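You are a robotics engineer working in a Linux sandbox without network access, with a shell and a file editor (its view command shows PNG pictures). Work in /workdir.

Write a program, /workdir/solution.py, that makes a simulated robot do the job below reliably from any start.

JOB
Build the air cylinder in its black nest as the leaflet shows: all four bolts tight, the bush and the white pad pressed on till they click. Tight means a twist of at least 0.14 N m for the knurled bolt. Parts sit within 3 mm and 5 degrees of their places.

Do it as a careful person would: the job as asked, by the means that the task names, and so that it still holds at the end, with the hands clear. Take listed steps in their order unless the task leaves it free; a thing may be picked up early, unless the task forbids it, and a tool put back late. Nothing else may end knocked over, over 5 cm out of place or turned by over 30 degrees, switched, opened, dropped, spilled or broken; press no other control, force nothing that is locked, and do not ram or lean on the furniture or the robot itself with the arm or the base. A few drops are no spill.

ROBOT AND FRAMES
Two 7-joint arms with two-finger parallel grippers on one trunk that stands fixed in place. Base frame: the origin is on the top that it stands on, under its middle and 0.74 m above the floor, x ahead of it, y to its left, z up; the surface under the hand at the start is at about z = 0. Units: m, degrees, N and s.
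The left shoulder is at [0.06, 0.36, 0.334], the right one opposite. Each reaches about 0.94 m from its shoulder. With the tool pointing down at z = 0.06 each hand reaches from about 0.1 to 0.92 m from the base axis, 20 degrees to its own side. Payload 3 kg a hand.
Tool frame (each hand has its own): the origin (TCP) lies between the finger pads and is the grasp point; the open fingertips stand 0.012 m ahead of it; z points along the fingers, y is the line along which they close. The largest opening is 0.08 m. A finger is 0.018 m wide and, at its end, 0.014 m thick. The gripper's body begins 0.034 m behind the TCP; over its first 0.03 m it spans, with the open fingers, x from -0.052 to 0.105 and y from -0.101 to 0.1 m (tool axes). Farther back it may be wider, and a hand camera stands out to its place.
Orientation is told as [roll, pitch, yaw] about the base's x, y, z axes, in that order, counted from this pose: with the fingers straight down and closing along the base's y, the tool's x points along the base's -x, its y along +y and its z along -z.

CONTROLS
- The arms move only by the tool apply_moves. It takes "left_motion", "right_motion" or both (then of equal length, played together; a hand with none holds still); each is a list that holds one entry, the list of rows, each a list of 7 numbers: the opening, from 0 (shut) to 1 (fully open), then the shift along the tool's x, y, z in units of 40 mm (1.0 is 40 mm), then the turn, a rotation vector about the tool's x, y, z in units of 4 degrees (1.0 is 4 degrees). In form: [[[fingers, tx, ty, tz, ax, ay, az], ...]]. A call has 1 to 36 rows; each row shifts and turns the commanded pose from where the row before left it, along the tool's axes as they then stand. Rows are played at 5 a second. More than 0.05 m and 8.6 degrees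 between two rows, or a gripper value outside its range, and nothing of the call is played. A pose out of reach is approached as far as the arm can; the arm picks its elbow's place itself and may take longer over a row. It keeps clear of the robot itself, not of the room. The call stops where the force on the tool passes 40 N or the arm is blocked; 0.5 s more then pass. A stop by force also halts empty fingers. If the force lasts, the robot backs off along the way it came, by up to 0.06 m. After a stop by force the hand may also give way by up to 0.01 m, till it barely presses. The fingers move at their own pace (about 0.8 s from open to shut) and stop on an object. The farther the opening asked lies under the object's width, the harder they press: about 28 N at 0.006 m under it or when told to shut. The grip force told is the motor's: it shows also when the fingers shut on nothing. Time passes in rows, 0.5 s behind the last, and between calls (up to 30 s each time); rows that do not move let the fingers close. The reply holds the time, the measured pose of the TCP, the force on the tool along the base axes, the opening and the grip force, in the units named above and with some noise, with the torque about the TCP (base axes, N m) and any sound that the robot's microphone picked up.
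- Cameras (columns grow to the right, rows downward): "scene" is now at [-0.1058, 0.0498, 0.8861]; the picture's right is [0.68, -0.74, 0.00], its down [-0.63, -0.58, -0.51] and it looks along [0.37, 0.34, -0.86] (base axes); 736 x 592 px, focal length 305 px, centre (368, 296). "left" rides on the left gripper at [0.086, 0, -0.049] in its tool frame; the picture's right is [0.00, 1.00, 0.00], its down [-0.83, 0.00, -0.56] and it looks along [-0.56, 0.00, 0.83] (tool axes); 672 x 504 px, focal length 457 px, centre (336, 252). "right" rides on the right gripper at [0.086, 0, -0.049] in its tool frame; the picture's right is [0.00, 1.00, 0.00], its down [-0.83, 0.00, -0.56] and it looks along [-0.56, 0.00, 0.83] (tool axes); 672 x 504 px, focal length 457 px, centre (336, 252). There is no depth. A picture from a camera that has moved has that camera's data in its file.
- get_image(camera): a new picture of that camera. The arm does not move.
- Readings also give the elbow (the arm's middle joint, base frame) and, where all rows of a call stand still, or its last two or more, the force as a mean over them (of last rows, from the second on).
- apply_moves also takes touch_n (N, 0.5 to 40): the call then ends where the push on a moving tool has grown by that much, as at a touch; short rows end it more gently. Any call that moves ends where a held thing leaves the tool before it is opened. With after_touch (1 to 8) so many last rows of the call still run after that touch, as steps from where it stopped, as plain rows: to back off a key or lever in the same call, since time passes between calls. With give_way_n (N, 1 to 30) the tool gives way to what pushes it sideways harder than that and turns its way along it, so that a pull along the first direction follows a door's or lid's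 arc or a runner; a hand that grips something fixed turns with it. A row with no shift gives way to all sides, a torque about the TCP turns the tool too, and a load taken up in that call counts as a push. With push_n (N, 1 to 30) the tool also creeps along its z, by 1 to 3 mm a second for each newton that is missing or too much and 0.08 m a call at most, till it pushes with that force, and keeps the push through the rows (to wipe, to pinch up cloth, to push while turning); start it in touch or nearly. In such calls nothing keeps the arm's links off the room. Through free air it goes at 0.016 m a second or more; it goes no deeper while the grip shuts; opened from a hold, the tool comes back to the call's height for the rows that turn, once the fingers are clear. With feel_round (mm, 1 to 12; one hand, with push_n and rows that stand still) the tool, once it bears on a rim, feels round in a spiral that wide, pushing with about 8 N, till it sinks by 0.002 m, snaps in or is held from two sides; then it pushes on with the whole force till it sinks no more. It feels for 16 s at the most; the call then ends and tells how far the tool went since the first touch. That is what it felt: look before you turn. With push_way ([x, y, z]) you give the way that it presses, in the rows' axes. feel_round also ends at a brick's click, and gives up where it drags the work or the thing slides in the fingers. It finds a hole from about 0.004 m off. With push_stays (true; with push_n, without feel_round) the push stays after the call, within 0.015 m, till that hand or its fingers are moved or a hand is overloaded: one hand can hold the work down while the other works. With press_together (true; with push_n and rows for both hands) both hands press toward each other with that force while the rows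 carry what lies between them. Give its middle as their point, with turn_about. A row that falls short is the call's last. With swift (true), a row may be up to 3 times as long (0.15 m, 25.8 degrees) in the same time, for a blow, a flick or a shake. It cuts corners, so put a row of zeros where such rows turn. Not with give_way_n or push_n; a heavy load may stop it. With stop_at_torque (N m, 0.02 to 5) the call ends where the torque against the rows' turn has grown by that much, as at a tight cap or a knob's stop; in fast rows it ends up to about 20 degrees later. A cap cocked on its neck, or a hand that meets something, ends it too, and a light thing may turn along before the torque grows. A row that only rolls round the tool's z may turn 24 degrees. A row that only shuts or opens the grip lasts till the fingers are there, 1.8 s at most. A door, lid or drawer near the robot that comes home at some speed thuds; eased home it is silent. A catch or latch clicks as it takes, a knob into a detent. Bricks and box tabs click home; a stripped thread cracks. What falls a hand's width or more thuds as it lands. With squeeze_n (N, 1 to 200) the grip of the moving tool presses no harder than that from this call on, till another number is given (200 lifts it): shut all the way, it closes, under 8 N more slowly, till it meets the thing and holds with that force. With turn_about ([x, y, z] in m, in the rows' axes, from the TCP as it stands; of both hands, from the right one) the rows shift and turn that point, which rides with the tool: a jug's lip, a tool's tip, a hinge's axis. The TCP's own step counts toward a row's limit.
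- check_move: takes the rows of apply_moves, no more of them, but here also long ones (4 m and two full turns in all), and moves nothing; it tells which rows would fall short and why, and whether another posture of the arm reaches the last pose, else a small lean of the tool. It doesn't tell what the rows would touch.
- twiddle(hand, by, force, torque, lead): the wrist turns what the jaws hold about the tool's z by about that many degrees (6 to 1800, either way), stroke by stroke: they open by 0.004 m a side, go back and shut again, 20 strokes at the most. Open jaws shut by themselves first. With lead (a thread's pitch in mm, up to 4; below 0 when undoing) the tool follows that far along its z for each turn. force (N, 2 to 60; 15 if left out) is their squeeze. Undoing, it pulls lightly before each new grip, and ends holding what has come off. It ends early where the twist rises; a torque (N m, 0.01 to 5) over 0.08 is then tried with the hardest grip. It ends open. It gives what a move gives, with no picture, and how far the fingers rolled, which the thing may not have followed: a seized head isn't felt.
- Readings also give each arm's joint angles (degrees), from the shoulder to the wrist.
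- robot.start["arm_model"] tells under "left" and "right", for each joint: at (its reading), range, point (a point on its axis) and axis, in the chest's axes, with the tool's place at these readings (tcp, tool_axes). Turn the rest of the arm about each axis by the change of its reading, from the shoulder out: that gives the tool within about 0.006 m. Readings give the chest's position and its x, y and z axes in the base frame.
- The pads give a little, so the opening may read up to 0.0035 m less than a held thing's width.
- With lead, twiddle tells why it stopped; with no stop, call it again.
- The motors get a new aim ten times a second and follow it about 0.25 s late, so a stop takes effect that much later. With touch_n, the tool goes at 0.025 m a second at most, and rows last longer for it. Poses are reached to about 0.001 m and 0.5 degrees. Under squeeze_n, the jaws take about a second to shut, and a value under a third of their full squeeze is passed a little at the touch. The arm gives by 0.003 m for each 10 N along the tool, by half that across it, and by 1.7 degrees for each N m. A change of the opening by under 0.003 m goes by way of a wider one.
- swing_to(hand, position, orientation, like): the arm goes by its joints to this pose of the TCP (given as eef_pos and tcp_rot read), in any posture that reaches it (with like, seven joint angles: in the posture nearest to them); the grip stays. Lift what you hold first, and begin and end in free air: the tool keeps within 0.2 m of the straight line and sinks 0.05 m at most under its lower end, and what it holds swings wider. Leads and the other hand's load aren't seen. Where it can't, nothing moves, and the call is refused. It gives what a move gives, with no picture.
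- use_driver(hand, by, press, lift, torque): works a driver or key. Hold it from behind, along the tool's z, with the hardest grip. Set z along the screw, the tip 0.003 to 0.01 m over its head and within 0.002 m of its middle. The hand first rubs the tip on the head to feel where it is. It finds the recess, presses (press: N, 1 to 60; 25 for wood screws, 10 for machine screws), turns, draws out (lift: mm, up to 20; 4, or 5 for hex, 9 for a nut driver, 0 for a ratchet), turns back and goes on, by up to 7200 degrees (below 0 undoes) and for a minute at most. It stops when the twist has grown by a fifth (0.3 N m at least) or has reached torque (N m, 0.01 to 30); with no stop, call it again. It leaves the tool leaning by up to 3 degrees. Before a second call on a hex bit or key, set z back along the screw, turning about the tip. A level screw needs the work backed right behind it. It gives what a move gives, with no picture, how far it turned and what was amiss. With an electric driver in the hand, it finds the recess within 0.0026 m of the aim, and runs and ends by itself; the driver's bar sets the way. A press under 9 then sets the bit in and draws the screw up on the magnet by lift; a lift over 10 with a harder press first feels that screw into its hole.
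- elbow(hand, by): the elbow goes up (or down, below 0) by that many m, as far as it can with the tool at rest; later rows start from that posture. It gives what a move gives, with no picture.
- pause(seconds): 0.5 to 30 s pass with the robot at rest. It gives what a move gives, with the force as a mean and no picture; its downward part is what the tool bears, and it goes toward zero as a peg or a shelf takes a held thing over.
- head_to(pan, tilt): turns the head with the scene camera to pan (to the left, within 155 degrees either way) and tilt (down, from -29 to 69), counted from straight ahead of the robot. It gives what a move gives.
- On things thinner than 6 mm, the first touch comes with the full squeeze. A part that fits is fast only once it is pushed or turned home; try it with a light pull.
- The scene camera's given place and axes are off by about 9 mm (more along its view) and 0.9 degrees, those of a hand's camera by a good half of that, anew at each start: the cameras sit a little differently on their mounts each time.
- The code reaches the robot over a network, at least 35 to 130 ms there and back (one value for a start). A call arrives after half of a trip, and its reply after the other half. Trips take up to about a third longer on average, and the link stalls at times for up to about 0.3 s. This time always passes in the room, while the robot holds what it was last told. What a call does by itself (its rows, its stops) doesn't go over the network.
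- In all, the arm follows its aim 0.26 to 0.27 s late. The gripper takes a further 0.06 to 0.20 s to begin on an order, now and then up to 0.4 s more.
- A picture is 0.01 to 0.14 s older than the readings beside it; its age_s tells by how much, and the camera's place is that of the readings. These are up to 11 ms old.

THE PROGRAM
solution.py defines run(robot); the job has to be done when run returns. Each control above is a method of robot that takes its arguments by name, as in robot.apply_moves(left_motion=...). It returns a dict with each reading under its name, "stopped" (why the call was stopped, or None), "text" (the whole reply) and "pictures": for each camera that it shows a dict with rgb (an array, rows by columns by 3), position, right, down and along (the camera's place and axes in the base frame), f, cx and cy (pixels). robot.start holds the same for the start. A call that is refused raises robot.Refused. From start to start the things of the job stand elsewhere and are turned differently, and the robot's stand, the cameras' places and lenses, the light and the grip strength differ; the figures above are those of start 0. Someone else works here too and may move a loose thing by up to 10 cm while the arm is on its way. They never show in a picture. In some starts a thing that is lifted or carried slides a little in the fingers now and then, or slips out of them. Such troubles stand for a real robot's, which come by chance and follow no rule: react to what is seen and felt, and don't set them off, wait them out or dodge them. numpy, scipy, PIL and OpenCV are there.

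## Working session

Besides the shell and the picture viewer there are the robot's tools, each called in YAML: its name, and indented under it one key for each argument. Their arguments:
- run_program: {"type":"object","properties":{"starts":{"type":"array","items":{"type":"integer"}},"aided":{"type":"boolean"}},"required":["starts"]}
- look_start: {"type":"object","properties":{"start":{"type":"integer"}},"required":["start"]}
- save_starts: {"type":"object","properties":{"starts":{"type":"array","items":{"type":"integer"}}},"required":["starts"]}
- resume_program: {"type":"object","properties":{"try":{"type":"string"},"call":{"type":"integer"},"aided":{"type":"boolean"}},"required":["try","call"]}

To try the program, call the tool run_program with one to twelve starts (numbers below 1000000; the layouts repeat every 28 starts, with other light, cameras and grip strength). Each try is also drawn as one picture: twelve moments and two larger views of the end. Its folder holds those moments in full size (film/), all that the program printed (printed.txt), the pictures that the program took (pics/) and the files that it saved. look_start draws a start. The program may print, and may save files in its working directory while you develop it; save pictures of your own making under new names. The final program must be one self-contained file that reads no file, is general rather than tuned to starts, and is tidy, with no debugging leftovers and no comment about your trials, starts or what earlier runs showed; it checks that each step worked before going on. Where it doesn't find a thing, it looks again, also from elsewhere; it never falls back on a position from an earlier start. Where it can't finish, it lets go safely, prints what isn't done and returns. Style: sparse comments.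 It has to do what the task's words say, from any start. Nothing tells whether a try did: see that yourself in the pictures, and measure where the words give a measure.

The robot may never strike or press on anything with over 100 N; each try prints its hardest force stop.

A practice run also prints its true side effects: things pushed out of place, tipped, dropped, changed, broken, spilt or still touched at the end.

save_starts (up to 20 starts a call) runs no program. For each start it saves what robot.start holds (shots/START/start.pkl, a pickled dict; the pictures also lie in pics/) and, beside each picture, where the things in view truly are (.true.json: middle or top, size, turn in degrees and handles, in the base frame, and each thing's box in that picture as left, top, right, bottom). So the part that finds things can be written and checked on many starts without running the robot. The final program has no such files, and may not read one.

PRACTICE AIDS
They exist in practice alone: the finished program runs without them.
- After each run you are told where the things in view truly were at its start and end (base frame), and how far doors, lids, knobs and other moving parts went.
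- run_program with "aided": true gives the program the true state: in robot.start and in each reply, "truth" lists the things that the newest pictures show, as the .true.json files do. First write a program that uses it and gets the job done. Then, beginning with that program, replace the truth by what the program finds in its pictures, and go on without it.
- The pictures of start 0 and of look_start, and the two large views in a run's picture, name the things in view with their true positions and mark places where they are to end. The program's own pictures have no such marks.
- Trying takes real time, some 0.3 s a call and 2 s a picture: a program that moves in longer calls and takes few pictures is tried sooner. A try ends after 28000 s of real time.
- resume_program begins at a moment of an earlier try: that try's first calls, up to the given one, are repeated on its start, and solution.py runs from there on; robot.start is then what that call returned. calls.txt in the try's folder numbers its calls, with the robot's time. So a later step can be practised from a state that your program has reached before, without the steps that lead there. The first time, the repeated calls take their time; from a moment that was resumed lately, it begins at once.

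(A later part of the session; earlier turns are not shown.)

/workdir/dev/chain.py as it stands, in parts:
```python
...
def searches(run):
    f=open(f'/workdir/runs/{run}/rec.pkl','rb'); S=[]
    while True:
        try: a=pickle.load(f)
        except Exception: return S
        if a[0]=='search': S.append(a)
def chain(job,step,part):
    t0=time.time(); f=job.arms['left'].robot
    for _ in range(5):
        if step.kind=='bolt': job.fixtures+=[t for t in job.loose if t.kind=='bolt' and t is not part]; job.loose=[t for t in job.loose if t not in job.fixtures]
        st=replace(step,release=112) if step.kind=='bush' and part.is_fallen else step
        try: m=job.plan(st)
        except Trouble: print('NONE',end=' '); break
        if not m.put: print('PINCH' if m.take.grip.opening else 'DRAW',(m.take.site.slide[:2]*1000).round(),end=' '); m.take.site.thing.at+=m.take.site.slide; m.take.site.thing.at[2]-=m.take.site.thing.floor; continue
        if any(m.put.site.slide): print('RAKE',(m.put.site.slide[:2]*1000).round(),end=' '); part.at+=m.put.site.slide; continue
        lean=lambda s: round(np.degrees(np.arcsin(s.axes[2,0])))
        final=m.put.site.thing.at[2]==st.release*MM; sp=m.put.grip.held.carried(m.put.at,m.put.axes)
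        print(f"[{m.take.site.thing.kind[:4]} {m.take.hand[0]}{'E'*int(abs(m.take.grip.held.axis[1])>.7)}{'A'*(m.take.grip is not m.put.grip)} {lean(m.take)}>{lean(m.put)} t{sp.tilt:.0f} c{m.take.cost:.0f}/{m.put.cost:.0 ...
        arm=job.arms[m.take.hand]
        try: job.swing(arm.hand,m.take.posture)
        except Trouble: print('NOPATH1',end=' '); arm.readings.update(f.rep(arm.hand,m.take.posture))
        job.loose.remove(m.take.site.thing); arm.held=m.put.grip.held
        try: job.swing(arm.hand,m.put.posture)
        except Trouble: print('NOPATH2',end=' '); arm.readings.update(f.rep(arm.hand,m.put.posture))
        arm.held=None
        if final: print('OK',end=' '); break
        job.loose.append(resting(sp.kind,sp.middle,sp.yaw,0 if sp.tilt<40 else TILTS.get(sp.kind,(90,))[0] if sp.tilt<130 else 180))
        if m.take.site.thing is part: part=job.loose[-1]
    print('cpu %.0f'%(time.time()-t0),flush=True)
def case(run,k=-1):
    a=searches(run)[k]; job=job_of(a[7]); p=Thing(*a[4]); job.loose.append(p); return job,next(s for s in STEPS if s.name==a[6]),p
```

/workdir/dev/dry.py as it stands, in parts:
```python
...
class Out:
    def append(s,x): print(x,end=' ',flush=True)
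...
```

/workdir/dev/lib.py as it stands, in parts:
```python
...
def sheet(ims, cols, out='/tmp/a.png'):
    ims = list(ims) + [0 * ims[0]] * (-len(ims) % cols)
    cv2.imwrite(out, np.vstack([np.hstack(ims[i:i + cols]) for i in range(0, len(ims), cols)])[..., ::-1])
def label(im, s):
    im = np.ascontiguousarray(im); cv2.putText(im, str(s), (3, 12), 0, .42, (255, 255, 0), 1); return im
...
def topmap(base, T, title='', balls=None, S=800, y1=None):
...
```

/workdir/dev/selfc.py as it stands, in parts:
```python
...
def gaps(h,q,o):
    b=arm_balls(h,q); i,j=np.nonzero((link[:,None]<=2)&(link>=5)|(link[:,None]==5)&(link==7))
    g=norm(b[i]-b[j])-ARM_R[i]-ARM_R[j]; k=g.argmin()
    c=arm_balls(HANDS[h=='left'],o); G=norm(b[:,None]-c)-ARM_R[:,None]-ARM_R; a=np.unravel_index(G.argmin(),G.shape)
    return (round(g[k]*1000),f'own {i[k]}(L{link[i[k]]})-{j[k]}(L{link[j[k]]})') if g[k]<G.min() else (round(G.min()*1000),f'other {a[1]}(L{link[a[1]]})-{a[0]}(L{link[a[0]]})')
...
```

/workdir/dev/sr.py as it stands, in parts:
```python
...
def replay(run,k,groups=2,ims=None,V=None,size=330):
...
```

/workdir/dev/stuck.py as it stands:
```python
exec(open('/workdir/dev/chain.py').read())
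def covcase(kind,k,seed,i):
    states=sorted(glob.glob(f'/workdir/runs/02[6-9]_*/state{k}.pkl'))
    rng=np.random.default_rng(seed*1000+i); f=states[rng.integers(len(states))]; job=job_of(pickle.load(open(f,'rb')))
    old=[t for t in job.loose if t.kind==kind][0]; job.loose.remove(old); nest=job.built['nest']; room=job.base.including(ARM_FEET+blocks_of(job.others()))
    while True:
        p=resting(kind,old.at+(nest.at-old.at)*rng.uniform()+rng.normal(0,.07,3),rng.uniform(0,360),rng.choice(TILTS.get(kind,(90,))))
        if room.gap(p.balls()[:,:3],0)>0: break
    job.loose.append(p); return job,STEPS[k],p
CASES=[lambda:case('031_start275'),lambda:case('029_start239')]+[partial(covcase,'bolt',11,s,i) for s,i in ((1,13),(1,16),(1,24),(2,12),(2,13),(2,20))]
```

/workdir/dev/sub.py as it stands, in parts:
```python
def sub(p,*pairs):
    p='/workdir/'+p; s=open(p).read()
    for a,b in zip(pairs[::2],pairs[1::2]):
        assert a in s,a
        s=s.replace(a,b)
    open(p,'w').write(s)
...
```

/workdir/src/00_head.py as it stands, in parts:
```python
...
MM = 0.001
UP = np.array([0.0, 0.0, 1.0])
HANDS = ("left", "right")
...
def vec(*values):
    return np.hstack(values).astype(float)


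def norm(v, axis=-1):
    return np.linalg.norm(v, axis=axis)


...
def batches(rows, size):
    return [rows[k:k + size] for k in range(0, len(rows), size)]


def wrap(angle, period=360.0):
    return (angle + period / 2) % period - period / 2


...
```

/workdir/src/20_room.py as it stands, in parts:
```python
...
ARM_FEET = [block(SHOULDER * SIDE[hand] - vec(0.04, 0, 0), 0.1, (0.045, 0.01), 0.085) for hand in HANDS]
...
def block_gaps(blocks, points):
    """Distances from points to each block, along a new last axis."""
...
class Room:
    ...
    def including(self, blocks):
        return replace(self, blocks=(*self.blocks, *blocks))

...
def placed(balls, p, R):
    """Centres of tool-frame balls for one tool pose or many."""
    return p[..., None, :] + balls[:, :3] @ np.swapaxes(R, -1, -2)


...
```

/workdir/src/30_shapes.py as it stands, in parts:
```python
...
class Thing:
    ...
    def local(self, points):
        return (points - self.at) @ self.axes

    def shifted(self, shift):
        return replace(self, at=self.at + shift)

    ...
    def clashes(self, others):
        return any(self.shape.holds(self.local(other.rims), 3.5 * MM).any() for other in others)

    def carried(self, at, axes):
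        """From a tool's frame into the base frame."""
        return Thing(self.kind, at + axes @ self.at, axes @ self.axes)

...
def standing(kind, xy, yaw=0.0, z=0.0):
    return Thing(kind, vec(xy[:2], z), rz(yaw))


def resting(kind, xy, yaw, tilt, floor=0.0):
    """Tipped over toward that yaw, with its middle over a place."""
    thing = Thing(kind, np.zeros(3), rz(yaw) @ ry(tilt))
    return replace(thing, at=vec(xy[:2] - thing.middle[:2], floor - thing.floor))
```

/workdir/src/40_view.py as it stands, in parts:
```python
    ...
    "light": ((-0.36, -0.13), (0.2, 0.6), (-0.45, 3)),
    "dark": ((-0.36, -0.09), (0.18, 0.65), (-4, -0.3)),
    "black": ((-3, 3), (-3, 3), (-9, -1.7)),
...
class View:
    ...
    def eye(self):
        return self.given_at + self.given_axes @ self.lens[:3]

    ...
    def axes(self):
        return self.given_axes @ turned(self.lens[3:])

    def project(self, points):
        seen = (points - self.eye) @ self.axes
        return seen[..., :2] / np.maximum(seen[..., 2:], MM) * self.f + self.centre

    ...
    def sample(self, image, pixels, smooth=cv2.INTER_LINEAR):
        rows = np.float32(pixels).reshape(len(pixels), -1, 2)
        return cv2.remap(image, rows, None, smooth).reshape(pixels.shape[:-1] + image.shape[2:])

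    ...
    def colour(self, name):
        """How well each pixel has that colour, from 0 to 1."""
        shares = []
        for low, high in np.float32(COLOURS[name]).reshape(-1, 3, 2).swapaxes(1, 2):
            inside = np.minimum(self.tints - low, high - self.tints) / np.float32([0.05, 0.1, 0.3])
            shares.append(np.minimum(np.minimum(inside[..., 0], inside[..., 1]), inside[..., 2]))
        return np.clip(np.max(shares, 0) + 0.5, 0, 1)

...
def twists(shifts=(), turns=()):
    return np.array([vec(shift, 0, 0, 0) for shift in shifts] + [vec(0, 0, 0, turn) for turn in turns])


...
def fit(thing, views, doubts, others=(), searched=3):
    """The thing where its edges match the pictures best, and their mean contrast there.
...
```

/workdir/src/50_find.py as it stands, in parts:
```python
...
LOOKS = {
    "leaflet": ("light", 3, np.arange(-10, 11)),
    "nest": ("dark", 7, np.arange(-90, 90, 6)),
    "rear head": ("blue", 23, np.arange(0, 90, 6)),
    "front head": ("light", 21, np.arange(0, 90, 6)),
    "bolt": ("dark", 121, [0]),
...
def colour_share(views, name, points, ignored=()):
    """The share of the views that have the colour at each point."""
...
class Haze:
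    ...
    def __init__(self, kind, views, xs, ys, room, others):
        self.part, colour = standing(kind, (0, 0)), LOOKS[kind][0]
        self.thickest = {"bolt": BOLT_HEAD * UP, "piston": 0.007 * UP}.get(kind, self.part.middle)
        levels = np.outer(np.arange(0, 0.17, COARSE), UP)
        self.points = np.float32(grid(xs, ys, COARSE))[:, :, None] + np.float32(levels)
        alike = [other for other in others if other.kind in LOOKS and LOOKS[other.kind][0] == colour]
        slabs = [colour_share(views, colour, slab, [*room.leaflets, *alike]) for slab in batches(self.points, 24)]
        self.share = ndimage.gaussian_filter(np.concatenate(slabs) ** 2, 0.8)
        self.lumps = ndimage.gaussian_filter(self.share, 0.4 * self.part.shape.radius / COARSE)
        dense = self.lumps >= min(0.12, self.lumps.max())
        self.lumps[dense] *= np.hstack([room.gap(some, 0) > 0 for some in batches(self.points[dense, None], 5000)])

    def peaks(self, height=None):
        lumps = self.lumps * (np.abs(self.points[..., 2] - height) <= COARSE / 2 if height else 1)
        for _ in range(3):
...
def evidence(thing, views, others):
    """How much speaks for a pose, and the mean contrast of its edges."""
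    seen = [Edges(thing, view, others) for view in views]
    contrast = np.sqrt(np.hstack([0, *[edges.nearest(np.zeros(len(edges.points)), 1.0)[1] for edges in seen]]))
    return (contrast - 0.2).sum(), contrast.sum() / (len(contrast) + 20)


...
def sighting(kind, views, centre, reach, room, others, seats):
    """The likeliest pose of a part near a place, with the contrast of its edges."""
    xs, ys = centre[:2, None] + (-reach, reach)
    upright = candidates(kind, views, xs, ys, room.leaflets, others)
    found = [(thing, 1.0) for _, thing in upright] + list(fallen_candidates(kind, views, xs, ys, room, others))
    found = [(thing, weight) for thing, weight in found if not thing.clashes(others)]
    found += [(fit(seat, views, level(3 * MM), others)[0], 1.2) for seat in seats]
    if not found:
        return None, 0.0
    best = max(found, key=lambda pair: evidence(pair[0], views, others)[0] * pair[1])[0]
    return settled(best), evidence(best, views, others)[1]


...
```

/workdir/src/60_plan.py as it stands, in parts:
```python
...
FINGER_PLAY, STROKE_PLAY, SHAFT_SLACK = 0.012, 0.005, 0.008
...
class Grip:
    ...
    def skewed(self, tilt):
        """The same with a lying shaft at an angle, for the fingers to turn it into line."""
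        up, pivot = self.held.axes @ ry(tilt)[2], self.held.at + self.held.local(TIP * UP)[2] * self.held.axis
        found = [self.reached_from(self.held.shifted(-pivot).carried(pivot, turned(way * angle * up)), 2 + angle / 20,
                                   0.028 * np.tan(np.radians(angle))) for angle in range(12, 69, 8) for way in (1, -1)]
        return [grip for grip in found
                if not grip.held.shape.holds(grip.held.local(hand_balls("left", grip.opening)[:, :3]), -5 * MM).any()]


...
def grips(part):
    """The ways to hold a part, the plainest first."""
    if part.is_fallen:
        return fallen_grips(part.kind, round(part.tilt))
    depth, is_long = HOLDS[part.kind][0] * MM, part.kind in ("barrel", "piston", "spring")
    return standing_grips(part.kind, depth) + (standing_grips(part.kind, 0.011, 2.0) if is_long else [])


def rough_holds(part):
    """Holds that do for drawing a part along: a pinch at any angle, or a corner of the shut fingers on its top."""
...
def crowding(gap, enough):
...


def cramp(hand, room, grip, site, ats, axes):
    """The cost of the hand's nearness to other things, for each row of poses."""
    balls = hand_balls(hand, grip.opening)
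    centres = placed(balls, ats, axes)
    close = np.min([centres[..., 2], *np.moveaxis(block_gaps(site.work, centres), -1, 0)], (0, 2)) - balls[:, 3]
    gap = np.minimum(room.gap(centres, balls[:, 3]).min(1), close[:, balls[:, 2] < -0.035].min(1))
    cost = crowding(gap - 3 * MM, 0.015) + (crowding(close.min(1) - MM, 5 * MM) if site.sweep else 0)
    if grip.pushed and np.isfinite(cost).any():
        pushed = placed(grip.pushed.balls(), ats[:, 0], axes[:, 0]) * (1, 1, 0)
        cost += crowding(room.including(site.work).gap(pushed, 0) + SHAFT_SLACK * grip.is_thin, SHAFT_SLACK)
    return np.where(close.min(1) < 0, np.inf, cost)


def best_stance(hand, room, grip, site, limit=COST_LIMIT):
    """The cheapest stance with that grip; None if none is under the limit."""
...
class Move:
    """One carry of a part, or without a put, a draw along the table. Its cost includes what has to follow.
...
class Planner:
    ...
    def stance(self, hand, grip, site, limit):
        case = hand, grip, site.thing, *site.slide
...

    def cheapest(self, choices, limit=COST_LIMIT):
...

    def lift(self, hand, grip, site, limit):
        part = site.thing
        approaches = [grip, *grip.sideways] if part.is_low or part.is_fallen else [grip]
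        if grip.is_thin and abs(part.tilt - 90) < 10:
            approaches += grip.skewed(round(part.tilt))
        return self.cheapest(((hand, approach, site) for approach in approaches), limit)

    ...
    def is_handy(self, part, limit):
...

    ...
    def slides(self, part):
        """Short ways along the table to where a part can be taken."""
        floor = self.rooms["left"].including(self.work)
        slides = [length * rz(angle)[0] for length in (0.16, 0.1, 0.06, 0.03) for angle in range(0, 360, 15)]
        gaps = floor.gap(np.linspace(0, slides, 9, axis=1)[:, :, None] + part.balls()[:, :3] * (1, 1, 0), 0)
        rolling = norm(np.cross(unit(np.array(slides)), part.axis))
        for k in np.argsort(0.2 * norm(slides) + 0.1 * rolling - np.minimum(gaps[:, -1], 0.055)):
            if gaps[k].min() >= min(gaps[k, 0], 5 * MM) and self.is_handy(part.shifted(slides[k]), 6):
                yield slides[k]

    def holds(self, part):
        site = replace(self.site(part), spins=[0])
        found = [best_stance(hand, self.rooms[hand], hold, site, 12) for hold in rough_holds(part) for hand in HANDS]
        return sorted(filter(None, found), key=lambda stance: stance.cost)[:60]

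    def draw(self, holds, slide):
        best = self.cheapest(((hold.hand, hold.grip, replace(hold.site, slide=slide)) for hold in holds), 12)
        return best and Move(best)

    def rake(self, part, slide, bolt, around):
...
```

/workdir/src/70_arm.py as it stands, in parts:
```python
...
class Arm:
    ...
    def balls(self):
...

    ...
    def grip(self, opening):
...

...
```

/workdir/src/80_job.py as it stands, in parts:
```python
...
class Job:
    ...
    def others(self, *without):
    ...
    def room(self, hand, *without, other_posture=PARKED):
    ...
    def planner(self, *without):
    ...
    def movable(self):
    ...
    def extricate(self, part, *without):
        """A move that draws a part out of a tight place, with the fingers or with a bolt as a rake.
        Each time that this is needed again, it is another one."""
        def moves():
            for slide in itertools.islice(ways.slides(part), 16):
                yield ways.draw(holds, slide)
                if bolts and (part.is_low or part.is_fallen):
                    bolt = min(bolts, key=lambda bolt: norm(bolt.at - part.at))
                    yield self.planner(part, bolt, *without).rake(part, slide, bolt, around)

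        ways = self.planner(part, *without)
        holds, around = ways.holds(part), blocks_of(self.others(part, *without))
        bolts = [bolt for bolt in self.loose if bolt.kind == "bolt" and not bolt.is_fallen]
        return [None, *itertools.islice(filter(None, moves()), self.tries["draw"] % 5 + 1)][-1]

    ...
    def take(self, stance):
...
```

```bash
cd /workdir && cat > /tmp/t2.py <<'E'
import sys; sys.argv=sys.argv[:1]
exec(open('/workdir/dev/sr.py').read())
V=rec('033_start295')[0]; a=searches('033_start295')[0]
ims=[]
for i in a[2]:
    v=V[i]; im=np.uint8(255*(v.rgb/255)**.6).copy(); p=v.project(vec(.376,.6,.011)); cv2.circle(im,tuple(np.int32(p)),50,(255,0,255),1)
    ims.append(label(cv2.resize(im,None,fx=.55,fy=.55),i)); print(i,v.eye*1000)
sheet(ims,4)
replay('033_start295',0,2,V=V)
E
OMP_NUM_THREADS=1 python /tmp/t2.py; cat src/30_shapes.py | sed -n 60,240p
```

```text
360 [379.5  496.26 340.22]
363 [380.02 383.59 320.15]
367 [306.22 627.29 304.74]
371 [416.09 553.97 339.72]
375 [269.34 550.62 304.4 ]
379 [347.81 420.82 304.8 ]
383 [198.26 550.05 339.64]
387 [297.35 493.9  320.36]
393 [105.03 453.51 355.82]
398 [183.4  498.45 340.46]
402 [180.08 408.18 339.84]
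033_start295 0 piston [360, 363, 367] far [380. 497.   2.] (array([383., 553.,  56.]), 0, 0) 0.19 None 4
033_start295 0 piston [371, 375, 379] far [419. 550.   2.] (array([386., 559.,  56.]), 0, 0) 0.21 None 4
        self.bodies, self.hollows = bodies, hollows
        self.height = max(s.heights[-1] for s in bodies)
        self.radius = max(norm(np.abs(s.at) + s.half) + s.radii.max() for s in bodies)
        self.is_square = bool(bodies[0].half.any())
        self.rims = np.array(rims or [row for s in (*bodies, *hollows) for row in s.rims()])

    def holds(self, points, depth=0.03 * MM):
        inside = np.any([s.holds(points, -depth) for s in self.bodies], 0)
        for s in self.hollows:
            inside[inside] = ~s.holds(points[inside], depth)
        return inside


SHAPES = {
    "nest": Shape([solid((0, 0), (0, 7.7), half=(47.8, 57.7)),
                   *[solid((0, 8), (0, 18), at=at, half=half) for at, half in (
                       ((34.2, 0), (2.8, 29)), ((0, 34.2), (29, 2.8)), ((0, -34.2), (29, 2.8)),
                       ((-33.4, 20), (2, 9)), ((-33.4, -20), (2, 9)))]]),
    "rear head": Shape([solid((2, 0), (2, 24), half=(27, 27)), solid((0, 7), (0, 17), at=(-36.5, 0), half=(7.5, 5))],
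                       [solid((13.3, 14.2), (13.3, 17.2), (14.1, 18), (19.3, 18), (19.3, 22.5), (20.8, 24)),
                        *[solid((3.1, 4), (3.1, 21.7), (5.4, 24), at=at) for at in BOLT_HOLES]]),
    "cushion ring": Shape([solid((12.1, 0), (13.1, 1), (13.1, 9), (12.1, 10))], [solid((5, 0), (5, 10))]),
    "barrel": Shape([solid((18.4, 0), (19, 0.6), (19, 69.4), (18.4, 70))],
                    [solid((17, 0), (16, 1), (16, 69), (17, 70))]),
    "piston": Shape([solid((13.6, 0), (15.5, 1.9), (15.5, 5.5), (15.5, 8.7), (15.5, 13.5), (5, 13.6), (5, 110.6),
                           (3.6, 112))]),
    "magnet ring": Shape([solid((13.3, 0), (13.9, 0.6), (13.9, 8.7), (13.4, 9.2))],
                         [solid((6.45, 0), (5.45, 1), (5.45, 8.2), (6.45, 9.2))]),
    "spring": Shape([solid((10.8, 1), (10.8, 38.5))]),
    "front head": Shape([solid((2, 0), (2, 22), half=(27, 27))],
                        [solid((20.8, 0), (19.3, 1.5), (19.3, 6), (9.2, 6), (8.2, 7), (8.2, 21), (9.2, 22)),
                         *[solid((3.3, 0), (3.3, 20.9), (4.45, 22), at=at) for at in BOLT_HOLES]]),
    "bush": Shape([solid((6.8, 0), (8, 1.2), (8, 12.8), (12, 12.8), (12, 20.8), (11.6, 21.2))],
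                  [solid((5.35, 0), (5.35, 20.8), (5.75, 21.2))]),
    "bolt": Shape([solid((2.2, 0), (2.9, 0.8), (2.9, 22), (2.9, 94), (5.75, 94), (5.75, 107), (8.85, 107.2),
                         (8.85, 121.1), (8, 122))]),
    "wiper ring": Shape([solid((8.95, 0), (9.9, 1), (9.9, 8), (8.95, 9))],
                        [solid((6.2, 0), (5.2, 1), (5.2, 8), (6.2, 9))]),
    "pad": Shape([solid((10.4, 0), (11, 0.6), (11, 18.5), (8.5, 21))], [solid((6.2, 0), (5.2, 1), (5.2, 12))]),
    "bolt block": Shape([solid((0, 0), (0, 55), half=(85, 18))]),
    "leaflet": Shape([solid((0, 0), (0, 4), at=(4, 0), half=(4, LEAFLET_WIDTH / MM / 2))]),
    "pads": Shape([solid((0, 0), (0, 1))], rims=[
        *[vec(MM * vec(9, y, z), 0, 0, 1) for y in (-54.35, -49.4, 49.4, 54.35) for z in np.linspace(2, 7.5, 8)],
        *[vec(MM * vec(9, side * y, 9.75), 0, 1, 0) for side in (1, -1) for y in np.linspace(44, 52, 8)]]),
}
REVERSIBLE = ("cushion ring", "barrel", "magnet ring", "spring", "wiper ring")
LYING_TILT = dict.fromkeys(SHAPES, 90.0) | {"piston": 96.0, "bush": 71.0, "bolt": 86.8}


@dataclass(eq=False)
class Thing:
    """A shape at a place: the middle of its foot, and its axes."""
    kind: str
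    at: np.ndarray
    axes: np.ndarray

    @property
    def shape(self):
        return SHAPES[self.kind]

    @property
    def axis(self):
        return self.axes[:, 2]

    @property
    def middle(self):
        return self.at + self.axis * self.shape.height / 2

    @property
    def top(self):
        return self.at + self.axis * self.shape.height

    @property
    def yaw(self):
        return np.degrees(np.arctan2(-self.axes[0, 1], self.axes[1, 1]))

    @property
    def tilt(self):
        return round(np.degrees(np.arctan2(norm(self.axis[:2]), self.axis[2])), 3)

    @property
    def rims(self):
        return self.at + self.shape.rims[:, :3] @ self.axes.T

    @property
    def floor(self):
        return self.rims[:, 2].min() if self.tilt else self.at[2]

    @property
    def is_fallen(self):
        return self.tilt > 8

    @property
    def is_low(self):
        return self.shape.height < 0.03

    @property
    def symmetry(self):
        """The least turn about the vertical that leaves it as it is; 0 if any does."""
        if abs(self.axis[2]) < 0.99:
            return 180 if self.kind in REVERSIBLE and abs(self.tilt - 90) < 1 else 360
        return {"front head": 90}.get(self.kind, 360 * self.shape.is_square)

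    @property
    def size(self):
        return np.hypot(self.shape.radius, self.shape.height / 2)

    def local(self, points):
        return (points - self.at) @ self.axes

    def shifted(self, shift):
        return replace(self, at=self.at + shift)

    def moved(self, twist):
        """Shifted, and turned about its middle by a rotation vector."""
        turn = turned(twist[3:])
        return Thing(self.kind, self.middle + twist[:3] + turn @ (self.at - self.middle), turn @ self.axes)

    def blocks(self):
        if self.is_fallen:
            low, high = np.percentile(self.rims @ rz(self.yaw), (0, 100), axis=0)
            return [block(rz(self.yaw) @ (low + high) / 2, high[2], (high - low)[:2] / 2, 0, self.yaw)]
        return [block(self.at + self.axes @ vec(s.at, z), self.at[2] + z, s.half, r, self.yaw)
                for s in self.shape.bodies for k, (r, z) in enumerate(zip(s.radii, s.heights))
                if (s.radii[k + 1:] < r).all()]

    def balls(self):
        """Balls that cover it."""
        body = self.shape.bodies[0]
        if self.shape.is_square:
            points, radii = self.shape.rims[::3, :3], 5 * MM
        else:
            heights = np.linspace(0, self.shape.height, int(self.shape.height / 0.012) + 2)
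            rings = np.interp(heights, body.heights, body.radii)[:, None, None] * rz(np.arange(0, 360, 45))[:, 0]
            points, radii = (rings + heights[:, None, None] * UP).reshape(-1, 3), 2 * MM
        return np.c_[self.at + points @ self.axes.T, np.full(len(points), radii)]

    def clashes(self, others):
        return any(self.shape.holds(self.local(other.rims), 3.5 * MM).any() for other in others)

    def carried(self, at, axes):
        """From a tool's frame into the base frame."""
        return Thing(self.kind, at + axes @ self.at, axes @ self.axes)

    def in_tool(self, at, axes):
        return Thing(self.kind, (self.at - at) @ axes, axes.T @ self.axes)

    def edges(self, eye):
        rows = np.vstack([self.shape.rims, *[row for s in self.shape.bodies for row in s.flanks(self.local(eye))]])
        return self.at + rows[:, :3] @ self.axes.T, rows[:, 3:] @ self.axes.T

    def hides(self, points, eye):
        ray, to_middle = unit(eye - points), self.middle - points
        nearest = (to_middle * ray).sum(-1)
        chord = np.sqrt(np.maximum(self.size ** 2 - (to_middle ** 2).sum(-1) + nearest ** 2, 0))
        first, last = np.maximum(nearest - chord, 0), nearest + chord
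        hit = last > first
        if not hit.any():
            return hit
        along = first[hit, None] + (last - first)[hit, None] * np.linspace(0.02, 1, 48) ** 1.6
        hit[hit] = self.shape.holds(self.local(points[hit, None] + along[..., None] * ray[hit, None])).any(-1)
        return hit


def blocks_of(things):
    return [block for thing in things for block in thing.blocks()]


def standing(kind, xy, yaw=0.0, z=0.0):
    return Thing(kind, vec(xy[:2], z), rz(yaw))


def resting(kind, xy, yaw, tilt, floor=0.0):
    """Tipped over toward that yaw, with its middle over a place."""
    thing = Thing(kind, np.zeros(3), rz(yaw) @ ry(tilt))
    return replace(thing, at=vec(xy[:2] - thing.middle[:2], floor - thing.floor))
```

View /tmp/a.png

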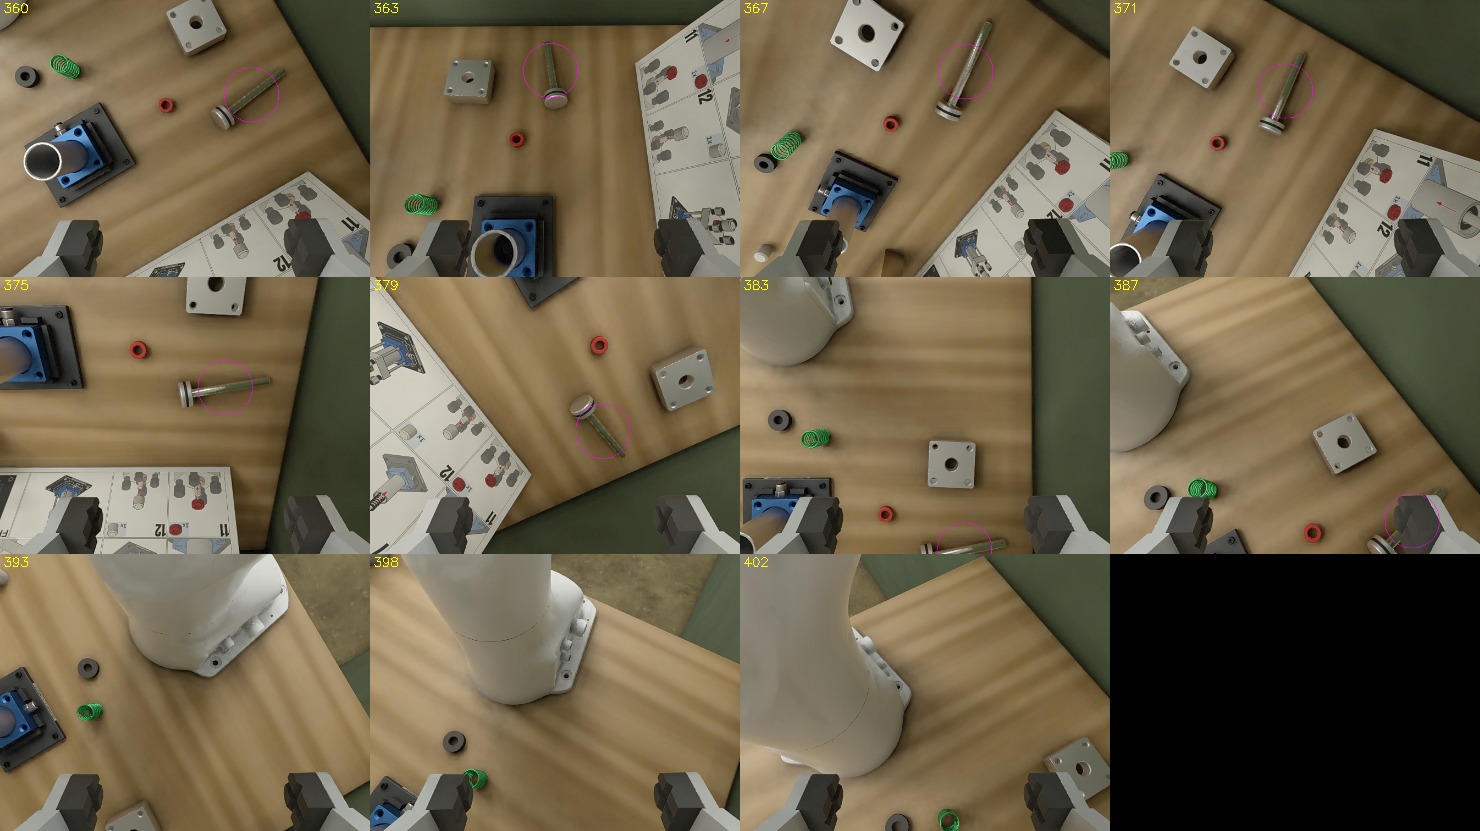

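```bash
cd /workdir && sed -n 1,145p src/20_room.py | head -110; cat > /tmp/t3.py <<'E'
import sys; sys.argv=sys.argv[:1]
exec(open('/workdir/dev/sr.py').read())
V=rec('033_start295')[0]
p=resting('piston',(.376,.6),98,96)
vs=[V[i] for i in (360,363,367,371,375,379)]
p,c=fit(p,vs,twists(np.eye(3)[:2]*.012,[12*UP])); print(p.middle,p.yaw,c,evidence(p,vs[:3],[]))
for v in vs:
    pts=p.at+np.linspace(.02,.11,10)[:,None]*p.axis
    print(v.id,v.sample(v.tints,v.project(pts)).T, v.sample(v.colour('wood'),v.project(pts)))
sheet([np.uint8(255*cv2.resize(np.dstack([v.colour('wood'),v.colour('light'),v.colour('dark')]),None,fx=.7,fy=.7)) for v in vs],3)
E
OMP_NUM_THREADS=1 python /tmp/t3.py
```

```text
# ---------------------------------------------------------------- obstacles and paths

ARM_GAP = 0.012
OWN_GAP = 0.02
WALL_TRIM = 0.05
LEAFLET_WIDTH, LEAFLET_DEPTH, LEAFLET_HEIGHT, LEAFLET_LEAN = 0.42, 0.19, 0.27, 0.575
MAST = np.array([[-0.03 - 0.09 * z, 0.02 * z, z, 0.09 if z > 0.7 else 0.06] for z in np.linspace(0, 0.95, 16)])
FIELD_FROM, FIELD_TO, VOXEL = vec(-0.1, -0.8, 0), vec(0.8, 1.0, 0.5), 0.01
PARKED = vec(0, -50, 0, 100, 0, 110, 0)


def block(xy, top, half=(0, 0), radius=0.0, yaw=0.0):
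    """An upright obstacle whose outline is a rectangle grown by a radius."""
    return vec(xy[:2], yaw, half, radius, top)


ARM_FEET = [block(SHOULDER * SIDE[hand] - vec(0.04, 0, 0), 0.1, (0.045, 0.01), 0.085) for hand in HANDS]
# The robot does not let its hands into these.
FOOT_ZONES = [block(vec(0.066, -0.354, 0) * SIDE[hand], 0.155, radius=0.0955) for hand in HANDS]


def block_gaps(blocks, points):
    """Distances from points to each block, along a new last axis."""
    x, y, yaw, hx, hy, radius, top = np.reshape(blocks, (-1, 7)).T
    dx, dy = points[..., 0, None] - x, points[..., 1, None] - y
    c, s = np.cos(np.radians(yaw)), np.sin(np.radians(yaw))
    u, v = np.abs(dx * c + dy * s) - hx, np.abs(dy * c - dx * s) - hy
    aside = np.hypot(np.maximum(u, 0), np.maximum(v, 0)) + np.minimum(np.maximum(u, v), 0) - radius
    above = points[..., 2, None] - top
    return np.hypot(np.maximum(aside, 0), np.maximum(above, 0)) + np.minimum(np.maximum(aside, above), 0)


@dataclass
class Room:
    """What an arm has to keep clear of. Clutter is a field of distances to all that has no model.
    Shunned postures are those that it has failed to reach or to work from."""
    left_wall: float
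    front_wall: float
    leaflets: tuple = ()
    blocks: tuple = ()
    balls: tuple = tuple(MAST)
    clutter: np.ndarray = None
    shunned: tuple = ()

    def gap(self, centres, radii):
        x, y, z = np.moveaxis(centres, -1, 0)
        trim = WALL_TRIM * np.clip(-x / 0.05, 0, 1)
        gap = np.minimum(self.left_wall - trim - y, self.front_wall - x)
        for leaflet in self.leaflets:
            u, v, _ = np.moveaxis(leaflet.local(centres), -1, 0)
            face = (z * LEAFLET_LEAN - u - 4 * MM) / np.hypot(LEAFLET_LEAN, 1)
            gap = np.minimum(gap, np.maximum(np.maximum(face, np.abs(v) - LEAFLET_WIDTH / 2), z - LEAFLET_HEIGHT))
        flat = centres.reshape(-1, 3)
        low, high = flat.min(0) - 0.15, flat.max(0) + 0.15
        balls = np.reshape(self.balls, (-1, 4))
        balls = balls[((balls[:, :3] + balls[:, 3:] > low) & (balls[:, :3] - balls[:, 3:] < high)).all(1)]
        if len(balls):
            square = (centres ** 2).sum(-1)[..., None] - 2 * centres @ balls[:, :3].T + (balls[:, :3] ** 2).sum(1)
            gap = np.minimum(gap, (np.sqrt(np.abs(square)) - balls[:, 3]).min(-1))
        if len(self.blocks):
            near = z - radii < np.reshape(self.blocks, (-1, 7))[:, 6].max() + 0.05
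            gap[near] = np.minimum(gap[near], block_gaps(self.blocks, centres[near]).min(-1))
        if self.clutter is not None:
            cells = np.moveaxis((centres - FIELD_FROM) / VOXEL, -1, 0)
            gap = np.minimum(gap, ndimage.map_coordinates(self.clutter, cells, order=1, mode="nearest"))
        return (gap - radii).min(-1)

    def including(self, blocks):
        return replace(self, blocks=(*self.blocks, *blocks))

    def spare(self, hand, q):
        """Room that the arm's links have beyond the least allowed; negative where they lack it."""
        balls = arm_balls(hand, q)
        moving = np.nonzero(BALL_LINK >= 2)[0]
        centres, radii = balls[..., moving, :], BALL_R[moving]
        outside = np.minimum(self.gap(centres, radii), (centres[..., 2] - radii).min(-1))
        return np.minimum(outside - ARM_GAP, own_gap(balls) - OWN_GAP)

    def dislike(self, hand, q):
        """A cost for postures of one tool pose: for each like a shunned one, and less where only the pose is."""
        cost = 0
        for shunned in self.shunned:
            ats, axes = tool_pose(hand, [q[0], shunned])
            is_alike = norm((ats[0] - ats[1])[:2]) < 0.02 and norm(turn_of(axes[0] @ axes[1].T)) < 10
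            cost += 6 * (np.abs(q - shunned).max(-1) < 20) + 2 * is_alike
        return cost


def placed(balls, p, R):
    """Centres of tool-frame balls for one tool pose or many."""
    return p[..., None, :] + balls[:, :3] @ np.swapaxes(R, -1, -2)


def between(a, b, step):
    return np.linspace(a, b, int(np.abs(b - a).max() / step) + 2)


def find_path(hand, start, goal, spare, tries):
    """Postures from start to goal whose straight connections are clear: by one short detour, else by RRT-Connect."""
    ends = np.array([start, goal])
    lack = np.minimum(spare(ends), 0) - 0.001

    def clear_part(a, b):
        q = between(a, b, 2.0)
        excused = (lack * np.clip(1.5 - np.abs(q[:, None] - ends).max(-1) / 16, 0, 1)).min(1)
        bad = np.nonzero(spare(q) < excused)[0]
        return q if not len(bad) else q[:bad[0]]

    def joined(a, b):
        q = clear_part(a, b)
[0.38 0.6  0.01] 96.96167804745771 0.5150574466245368 (np.float64(208.09615807629757), np.float64(0.5010267818234477))
360 [[-0.33 -0.38 -0.39 -0.37 -0.37 -0.38 -0.4  -0.38 -0.38 -0.38]
 [-0.01 -0.01  0.02  0.02  0.    0.03  0.    0.02 -0.02 -0.04]
 [-1.16 -0.77 -0.66 -0.65 -0.68 -0.66 -0.65 -0.72 -0.91 -0.95]] [0. 0. 0. 0. 0. 0. 0. 0. 0. 0.]
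363 [[-0.28 -0.42 -0.41 -0.4  -0.42 -0.41 -0.43 -0.41 -0.41 -0.4 ]
 [ 0.27  0.06  0.06  0.08  0.1   0.09  0.06  0.1   0.1   0.12]
 [-0.98 -0.65 -0.51 -0.46 -0.46 -0.46 -0.45 -0.46 -0.45 -0.48]] [0. 0. 0. 0. 0. 0. 0. 0. 0. 0.]
367 [[-0.21 -0.21 -0.19 -0.19 -0.21 -0.21 -0.21 -0.23 -0.36 -0.39]
 [ 0.28  0.27  0.25  0.23  0.3   0.31  0.27  0.21  0.01 -0.  ]
 [-0.09 -0.08 -0.14 -0.11  0.19  0.29  0.23 -0.05 -0.68 -0.68]] [0. 0. 0. 0. 0. 0. 0. 0. 0. 0.]
371 [[-0.2  -0.2  -0.24 -0.35 -0.38 -0.39 -0.37 -0.38 -0.39 -0.38]
 [ 0.25  0.25  0.18  0.03 -0.02  0.   -0.01 -0.01  0.02 -0.01]
 [-0.02  0.12 -0.09 -0.57 -0.63 -0.62 -0.65 -0.65 -0.67 -0.71]] [0. 0. 0. 0. 0. 0. 0. 0. 0. 0.]
375 [[-0.26 -0.25 -0.23 -0.24 -0.36 -0.39 -0.4  -0.39 -0.38 -0.43]
 [ 0.42  0.38  0.34  0.3   0.1   0.06  0.04  0.05  0.06  0.03]
 [ 0.19  0.28  0.26  0.09 -0.59 -0.68 -0.67 -0.69 -0.71 -0.8 ]] [0. 0. 0. 0. 0. 0. 0. 0. 0. 0.]
379 [[-0.26 -0.37 -0.39 -0.41 -0.41 -0.4  -0.42 -0.43 -0.42 -0.37]
 [ 0.37  0.13  0.1   0.09  0.08  0.08  0.05  0.09  0.08  0.09]
 [-0.09 -0.72 -0.65 -0.59 -0.73 -0.64 -0.71 -0.7  -0.84 -0.93]] [0. 0. 0. 0. 0. 0. 0. 0. 0. 0.]
```

```bash
cd /workdir && cat > /tmp/t4.py <<'E'
import sys; sys.argv=sys.argv[:1]
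exec(open('/workdir/dev/stuck.py').read())
ims=[]
for r in '033_start296','029_start239':
    job,step,p=case(r); ways=job.planner(p); t0=time.time()
    ims.append(topmap(job.base,job.others(),r))
    S=list(ways.slides(p)); print(r,'slides',(np.array(S)*1000).round(),time.time()-t0)
    H=ways.holds(p); print('holds',len(H),[(h.hand[0],round(h.grip.width*1000),round(h.cost,1)) for h in H[:12]],time.time()-t0)
    w2=job.planner(p,*job.movable()); S=list(w2.slides(p)); print('slides2',(np.array(S)*1000).round(),time.time()-t0)
sheet(ims,2,'/tmp/b.png')
E
OMP_NUM_THREADS=1 python /tmp/t4.py
```

```text
033_start296 slides [] 2.599149227142334
holds 0 [] 3.7584803104400635
slides2 [[   0. -160.    0.]] 5.5380024909973145
029_start239 slides [[ -80. -139.    0.]
 [ -50.  -87.    0.]
 [ -41. -155.    0.]
 [  41.  155.    0.]] 4.4658098220825195
holds 22 [('l', 20, np.float64(2.8)), ('r', 0, np.float64(6.4)), ('l', 0, np.float64(6.5)), ('r', 0, np.float64(6.7)), ('l', 0, np.float64(6.8)), ('l', 0, np.float64(7.0)), ('l', 0, np.float64(7.1)), ('l', 0, np.float64(7.1)), ('r', 0, np.float64(7.2)), ('l', 0, np.float64(7.2)), ('l', 0, np.float64(7.4)), ('l', 0, np.float64(7.6))] 6.131757974624634
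slides2 [[ -80. -139.    0.]
 [ -50.  -87.    0.]
 [ -41. -155.    0.]
 [  41.  155.    0.]] 9.712731838226318
```

View /tmp/a.png

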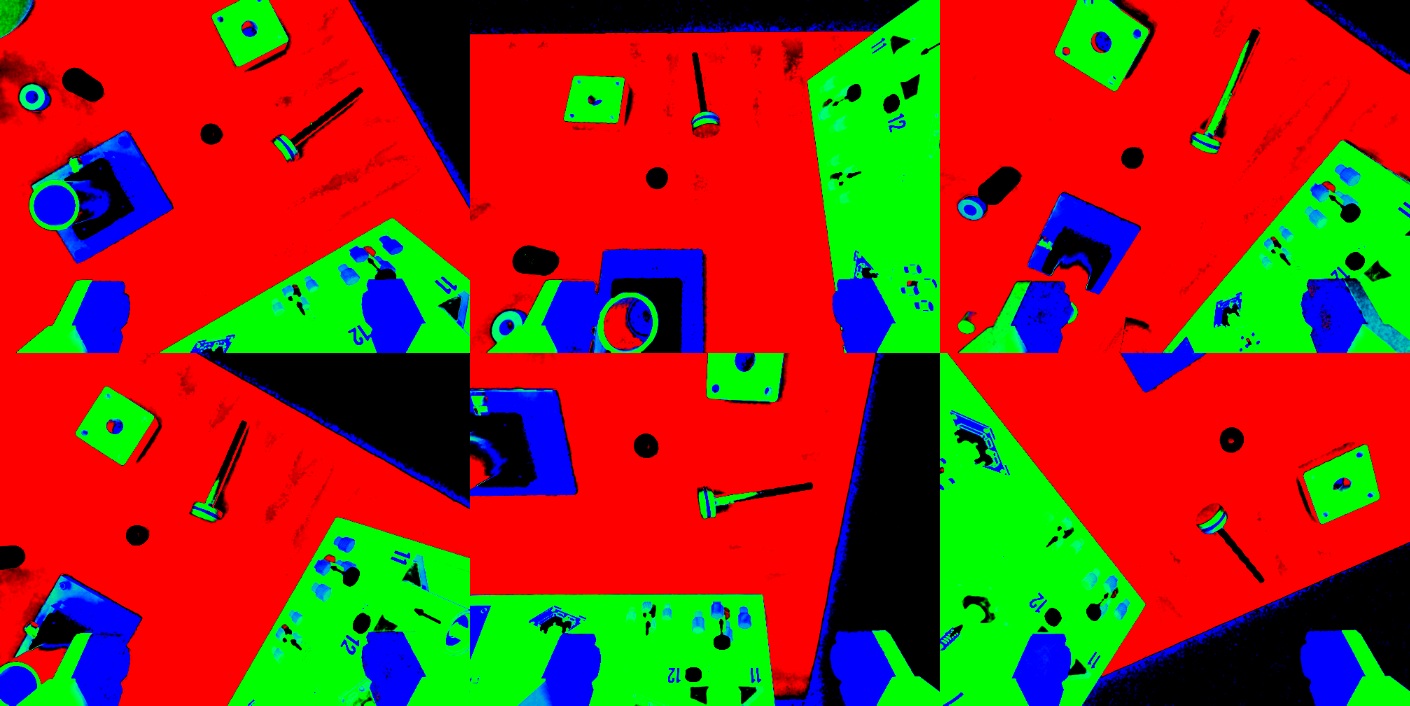

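View /tmp/b.png

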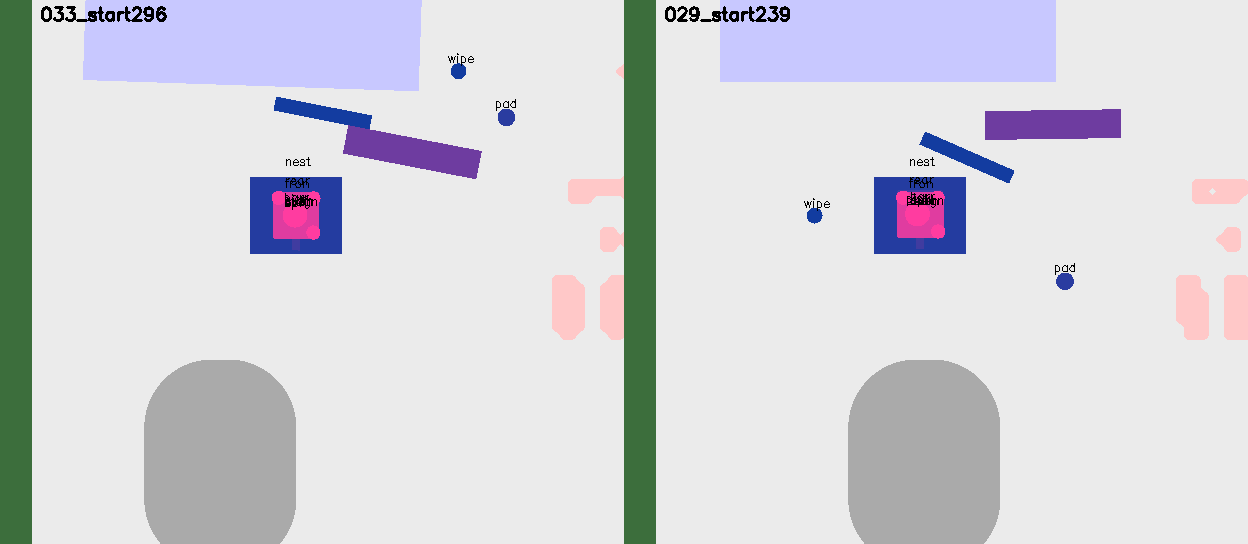

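```bash
cd /workdir && cp -r src data/src_033 && cat dev/sub.py && cat > /tmp/e.py <<'E'
exec(open('/workdir/dev/sub.py').read())
sub('src/40_view.py','''    "dark": (''','''    "mirroring": ((-0.52, -0.13), (-0.12, 0.6), (-1.3, 3)),
    "dark": (''')
sub('src/50_find.py','''        self.part, colour = standing(kind, (0, 0)), LOOKS[kind][0]
''','''        def shares(name):
            slabs = [colour_share(views, name, slab, [*room.leaflets, *alike]) for slab in batches(self.points, 24)]
            return ndimage.gaussian_filter(np.concatenate(slabs) ** 2, 0.8)

        self.part, colour = standing(kind, (0, 0)), LOOKS[kind][0]
''','''        slabs = [colour_share(views, colour, slab, [*room.leaflets, *alike]) for slab in batches(self.points, 24)]
        self.share = ndimage.gaussian_filter(np.concatenate(slabs) ** 2, 0.8)
''','''        self.share = shares(colour)
''','''self.points[dense, None], 5000)])
''','''self.points[dense, None], 5000)])
        if kind in ("piston", "barrel"):
            self.share = np.maximum(self.share, 0.7 * shares("mirroring"))
''','''    found = [(thing, weight) for thing, weight in found if not thing.clashes(others)]
''','''    found = [(thing, weight) for thing, weight in found
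             if not thing.clashes(others) and block_gaps(ARM_FEET, thing.middle).min() > -5 * MM]
''')
sub('src/60_plan.py','''        pushed = placed(grip.pushed.balls(), ats[:, 0], axes[:, 0]) * (1, 1, 0)
        cost += crowding(room.including(site.work).gap(pushed, 0) + SHAFT_SLACK * grip.is_thin, SHAFT_SLACK)
''','''        way = placed(grip.pushed.balls(), ats, axes) * (1, 1, 0)
        gap = np.minimum(replace(room, blocks=()).gap(way, 0).min(1), room.including(site.work).gap(way[:, -1], 0))
        cost += crowding(gap + SHAFT_SLACK * grip.is_thin, SHAFT_SLACK)
''','''        """The same with a lying shaft at an angle, for the fingers to turn it into line."""
''','''        """The same with a lying shaft at an angle, for the fingers to turn it into line."""
        if not self.is_thin or abs(tilt - 90) > 10:
            return []
''','''        approaches = [grip, *grip.sideways] if part.is_low or part.is_fallen else [grip]
        if grip.is_thin and abs(part.tilt - 90) < 10:
            approaches += grip.skewed(round(part.tilt))
''','''        approaches = [grip, *grip.sideways * (part.is_low or part.is_fallen), *grip.skewed(round(part.tilt))]
''','''        """Short ways along the table to where a part can be taken."""
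''','''        """Free ways along the table, first the short ones that lead into the open without rolling."""
''','''for length in (0.16, 0.1, 0.06, 0.03)''','''for length in (0.22, 0.16, 0.1, 0.06, 0.03)''',
'''        for k in np.argsort(0.2 * norm(slides) + 0.1 * rolling - np.minimum(gaps[:, -1], 0.055)):
            if gaps[k].min() >= min(gaps[k, 0], 5 * MM) and self.is_handy(part.shifted(slides[k]), 6):
                yield slides[k]

    def holds(self, part):
        site = replace(self.site(part), spins=[0])
        found = [best_stance(hand, self.rooms[hand], hold, site, 12) for hold in rough_holds(part) for hand in HANDS]
        return sorted(filter(None, found), key=lambda stance: stance.cost)[:60]

    def draw(self, holds, slide):
        best = self.cheapest(((hold.hand, hold.grip, replace(hold.site, slide=slide)) for hold in holds), 12)
        return best and Move(best)
''','''        order = np.argsort(0.2 * norm(slides) + 0.1 * rolling - np.minimum(gaps[:, -1], 0.055))
        return [slides[k] for k in order if gaps[k].min() >= min(gaps[k, 0], 5 * MM)]

    def holds(self, part, choices):
        site = replace(self.site(part), spins=[0])
        found = [replace(stance, grip=hold) for hold, hand in itertools.product(choices, HANDS)
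                 if (stance := best_stance(hand, self.rooms[hand], replace(hold, pushed=None), site, 12))]
        return sorted(found, key=lambda stance: stance.cost)

    def draw(self, holds, slide):
        best = self.cheapest(((hold.hand, hold.grip, replace(hold.site, slide=slide)) for hold in holds), 12)
        return best and Move(best)

    def pulls(self, part):
        """Draws of a lying shaft, pinched at an angle, to where it has room to turn into line."""
        pinches = self.holds(part, [pinch for grip in grips(part) for pinch in grip.skewed(round(part.tilt))])
        return (self.draw(pinches, slide) for slide in self.slides(part))
''')
sub('src/80_job.py','''            for slide in itertools.islice(ways.slides(part), 16):
''','''            slides = (slide for slide in ways.slides(part) if ways.is_handy(part.shifted(slide), 6))
            for slide in itertools.islice(slides, 16):
''','''rake(part, slide, bolt, around)

''','''rake(part, slide, bolt, around)
            yield from ways.pulls(part)

''','ways.holds(part), blocks_of','ways.holds(part, rough_holds(part))[:60], blocks_of')
sub('dev/chain.py','''        if not m.put: print('PINCH' if''','''        if not m.put and m.take.grip.pushed:
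            e=m.take.grip.pushed.carried(m.take.at+m.take.site.slide,m.take.axes); print('PULL',(m.take.site.slide[:2]*1000).round(),m.take.hand[0],'turn %.0f along %.0f c%.0f'%(wrap(e.yaw-part.yaw),1000*part.local(m.take.at)[2],m.take.cost),end=' '); part.at,part.axes=e.at,e.axes; continue
        if not m.put: print('PINCH' if''')
E
python /tmp/e.py && dev/mk.sh && cat > /tmp/t5.py <<'E'
import sys; a=sys.argv[1:]; sys.argv=sys.argv[:1]
exec(open('/workdir/dev/stuck.py').read())
for r in a: print(r,end=' '); chain(*case(r))
E
export OMP_NUM_THREADS=1; python /tmp/t5.py 033_start296 > /tmp/o1 2>&1 & (python dev/sr.py 2>/dev/null; python - <<'E'
import sys
exec(open('/workdir/dev/sr.py').read())
replay('033_start295',0,4)
E
python /tmp/t5.py 029_start239); wait; cat /tmp/o1
```

```text
def sub(p,*pairs):
    p='/workdir/'+p; s=open(p).read()
    for a,b in zip(pairs[::2],pairs[1::2]):
        assert a in s,a
        s=s.replace(a,b)
    open(p,'w').write(s)
def cut(p,a,b,new):
    p='/workdir/'+p; s=open(p).read(); i=s.index(a); j=s.index(b,i) if b else len(s)
    open(p,'w').write(s[:i]+new+s[j:])
033_start295 0 piston [360, 363, 367] far [380. 497.   2.] (array([376., 600.,  11.]), 96, 97) 0.5 None 7
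033_start295 0 piston [371, 375, 379] far [419. 550.   2.] (array([376., 600.,  11.]), 96, 97) 0.5 None 5
033_start295 0 piston [383, 387, 393] far [163. 520. -36.] (array([277., 389.,  66.]), 51, 101) 0.21 None 7
033_start295 0 piston [398, 402] near [104. 453.  93.] (array([330., 366.,  88.]), 0, 0) 0.0 None 3
029_start239 033_start296 Traceback (most recent call last):
  File "/tmp/t5.py", line 3, in <module>
    for r in a: print(r,end=' '); chain(*case(r))
                                  ~~~~~^^^^^^^^^^
  File "<string>", line 18, in chain
  File "/workdir/src/80_job.py", line 275, in plan
    move = best_move(part, move.cost if move else COST_LIMIT) or move
           ~~~~~~~~~^^^^^^^^^^^^^^^^^^^^^^^^^^^^^^^^^^^^^^^^^
  File "/workdir/src/80_job.py", line 268, in best_move
    direct = ways.direct(part, goal, limit)
  File "/workdir/src/60_plan.py", line 291, in direct
    if take := put and self.lift(hand, grip, site, limit - put.cost):
                       ~~~~~~~~~^^^^^^^^^^^^^^^^^^^^^^^^^^^^^^^^^^^^
  File "/workdir/src/60_plan.py", line 272, in lift
    approaches = [grip, *grip.sideways * (part.is_low or part.is_fallen), *grip.skewed(round(part.tilt))]
                         ~~~~~~~~~~~~~~^~~~~~~~~~~~~~~~~~~~~~~~~~~~~~~~~
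TypeError: can't multiply sequence by non-int of type 'numpy.bool'
Traceback (most recent call last):
  File "/tmp/t5.py", line 3, in <module>
    for r in a: print(r,end=' '); chain(*case(r))
                                  ~~~~~^^^^^^^^^^
  File "<string>", line 18, in chain
  File "/workdir/src/80_job.py", line 275, in plan
    move = best_move(part, move.cost if move else COST_LIMIT) or move
           ~~~~~~~~~^^^^^^^^^^^^^^^^^^^^^^^^^^^^^^^^^^^^^^^^^
  File "/workdir/src/80_job.py", line 268, in best_move
    direct = ways.direct(part, goal, limit)
  File "/workdir/src/60_plan.py", line 291, in direct
    if take := put and self.lift(hand, grip, site, limit - put.cost):
                       ~~~~~~~~~^^^^^^^^^^^^^^^^^^^^^^^^^^^^^^^^^^^^
  File "/workdir/src/60_plan.py", line 272, in lift
    approaches = [grip, *grip.sideways * (part.is_low or part.is_fallen), *grip.skewed(round(part.tilt))]
                         ~~~~~~~~~~~~~~^~~~~~~~~~~~~~~~~~~~~~~~~~~~~~~~~
TypeError: can't multiply sequence by non-int of type 'numpy.bool'
```

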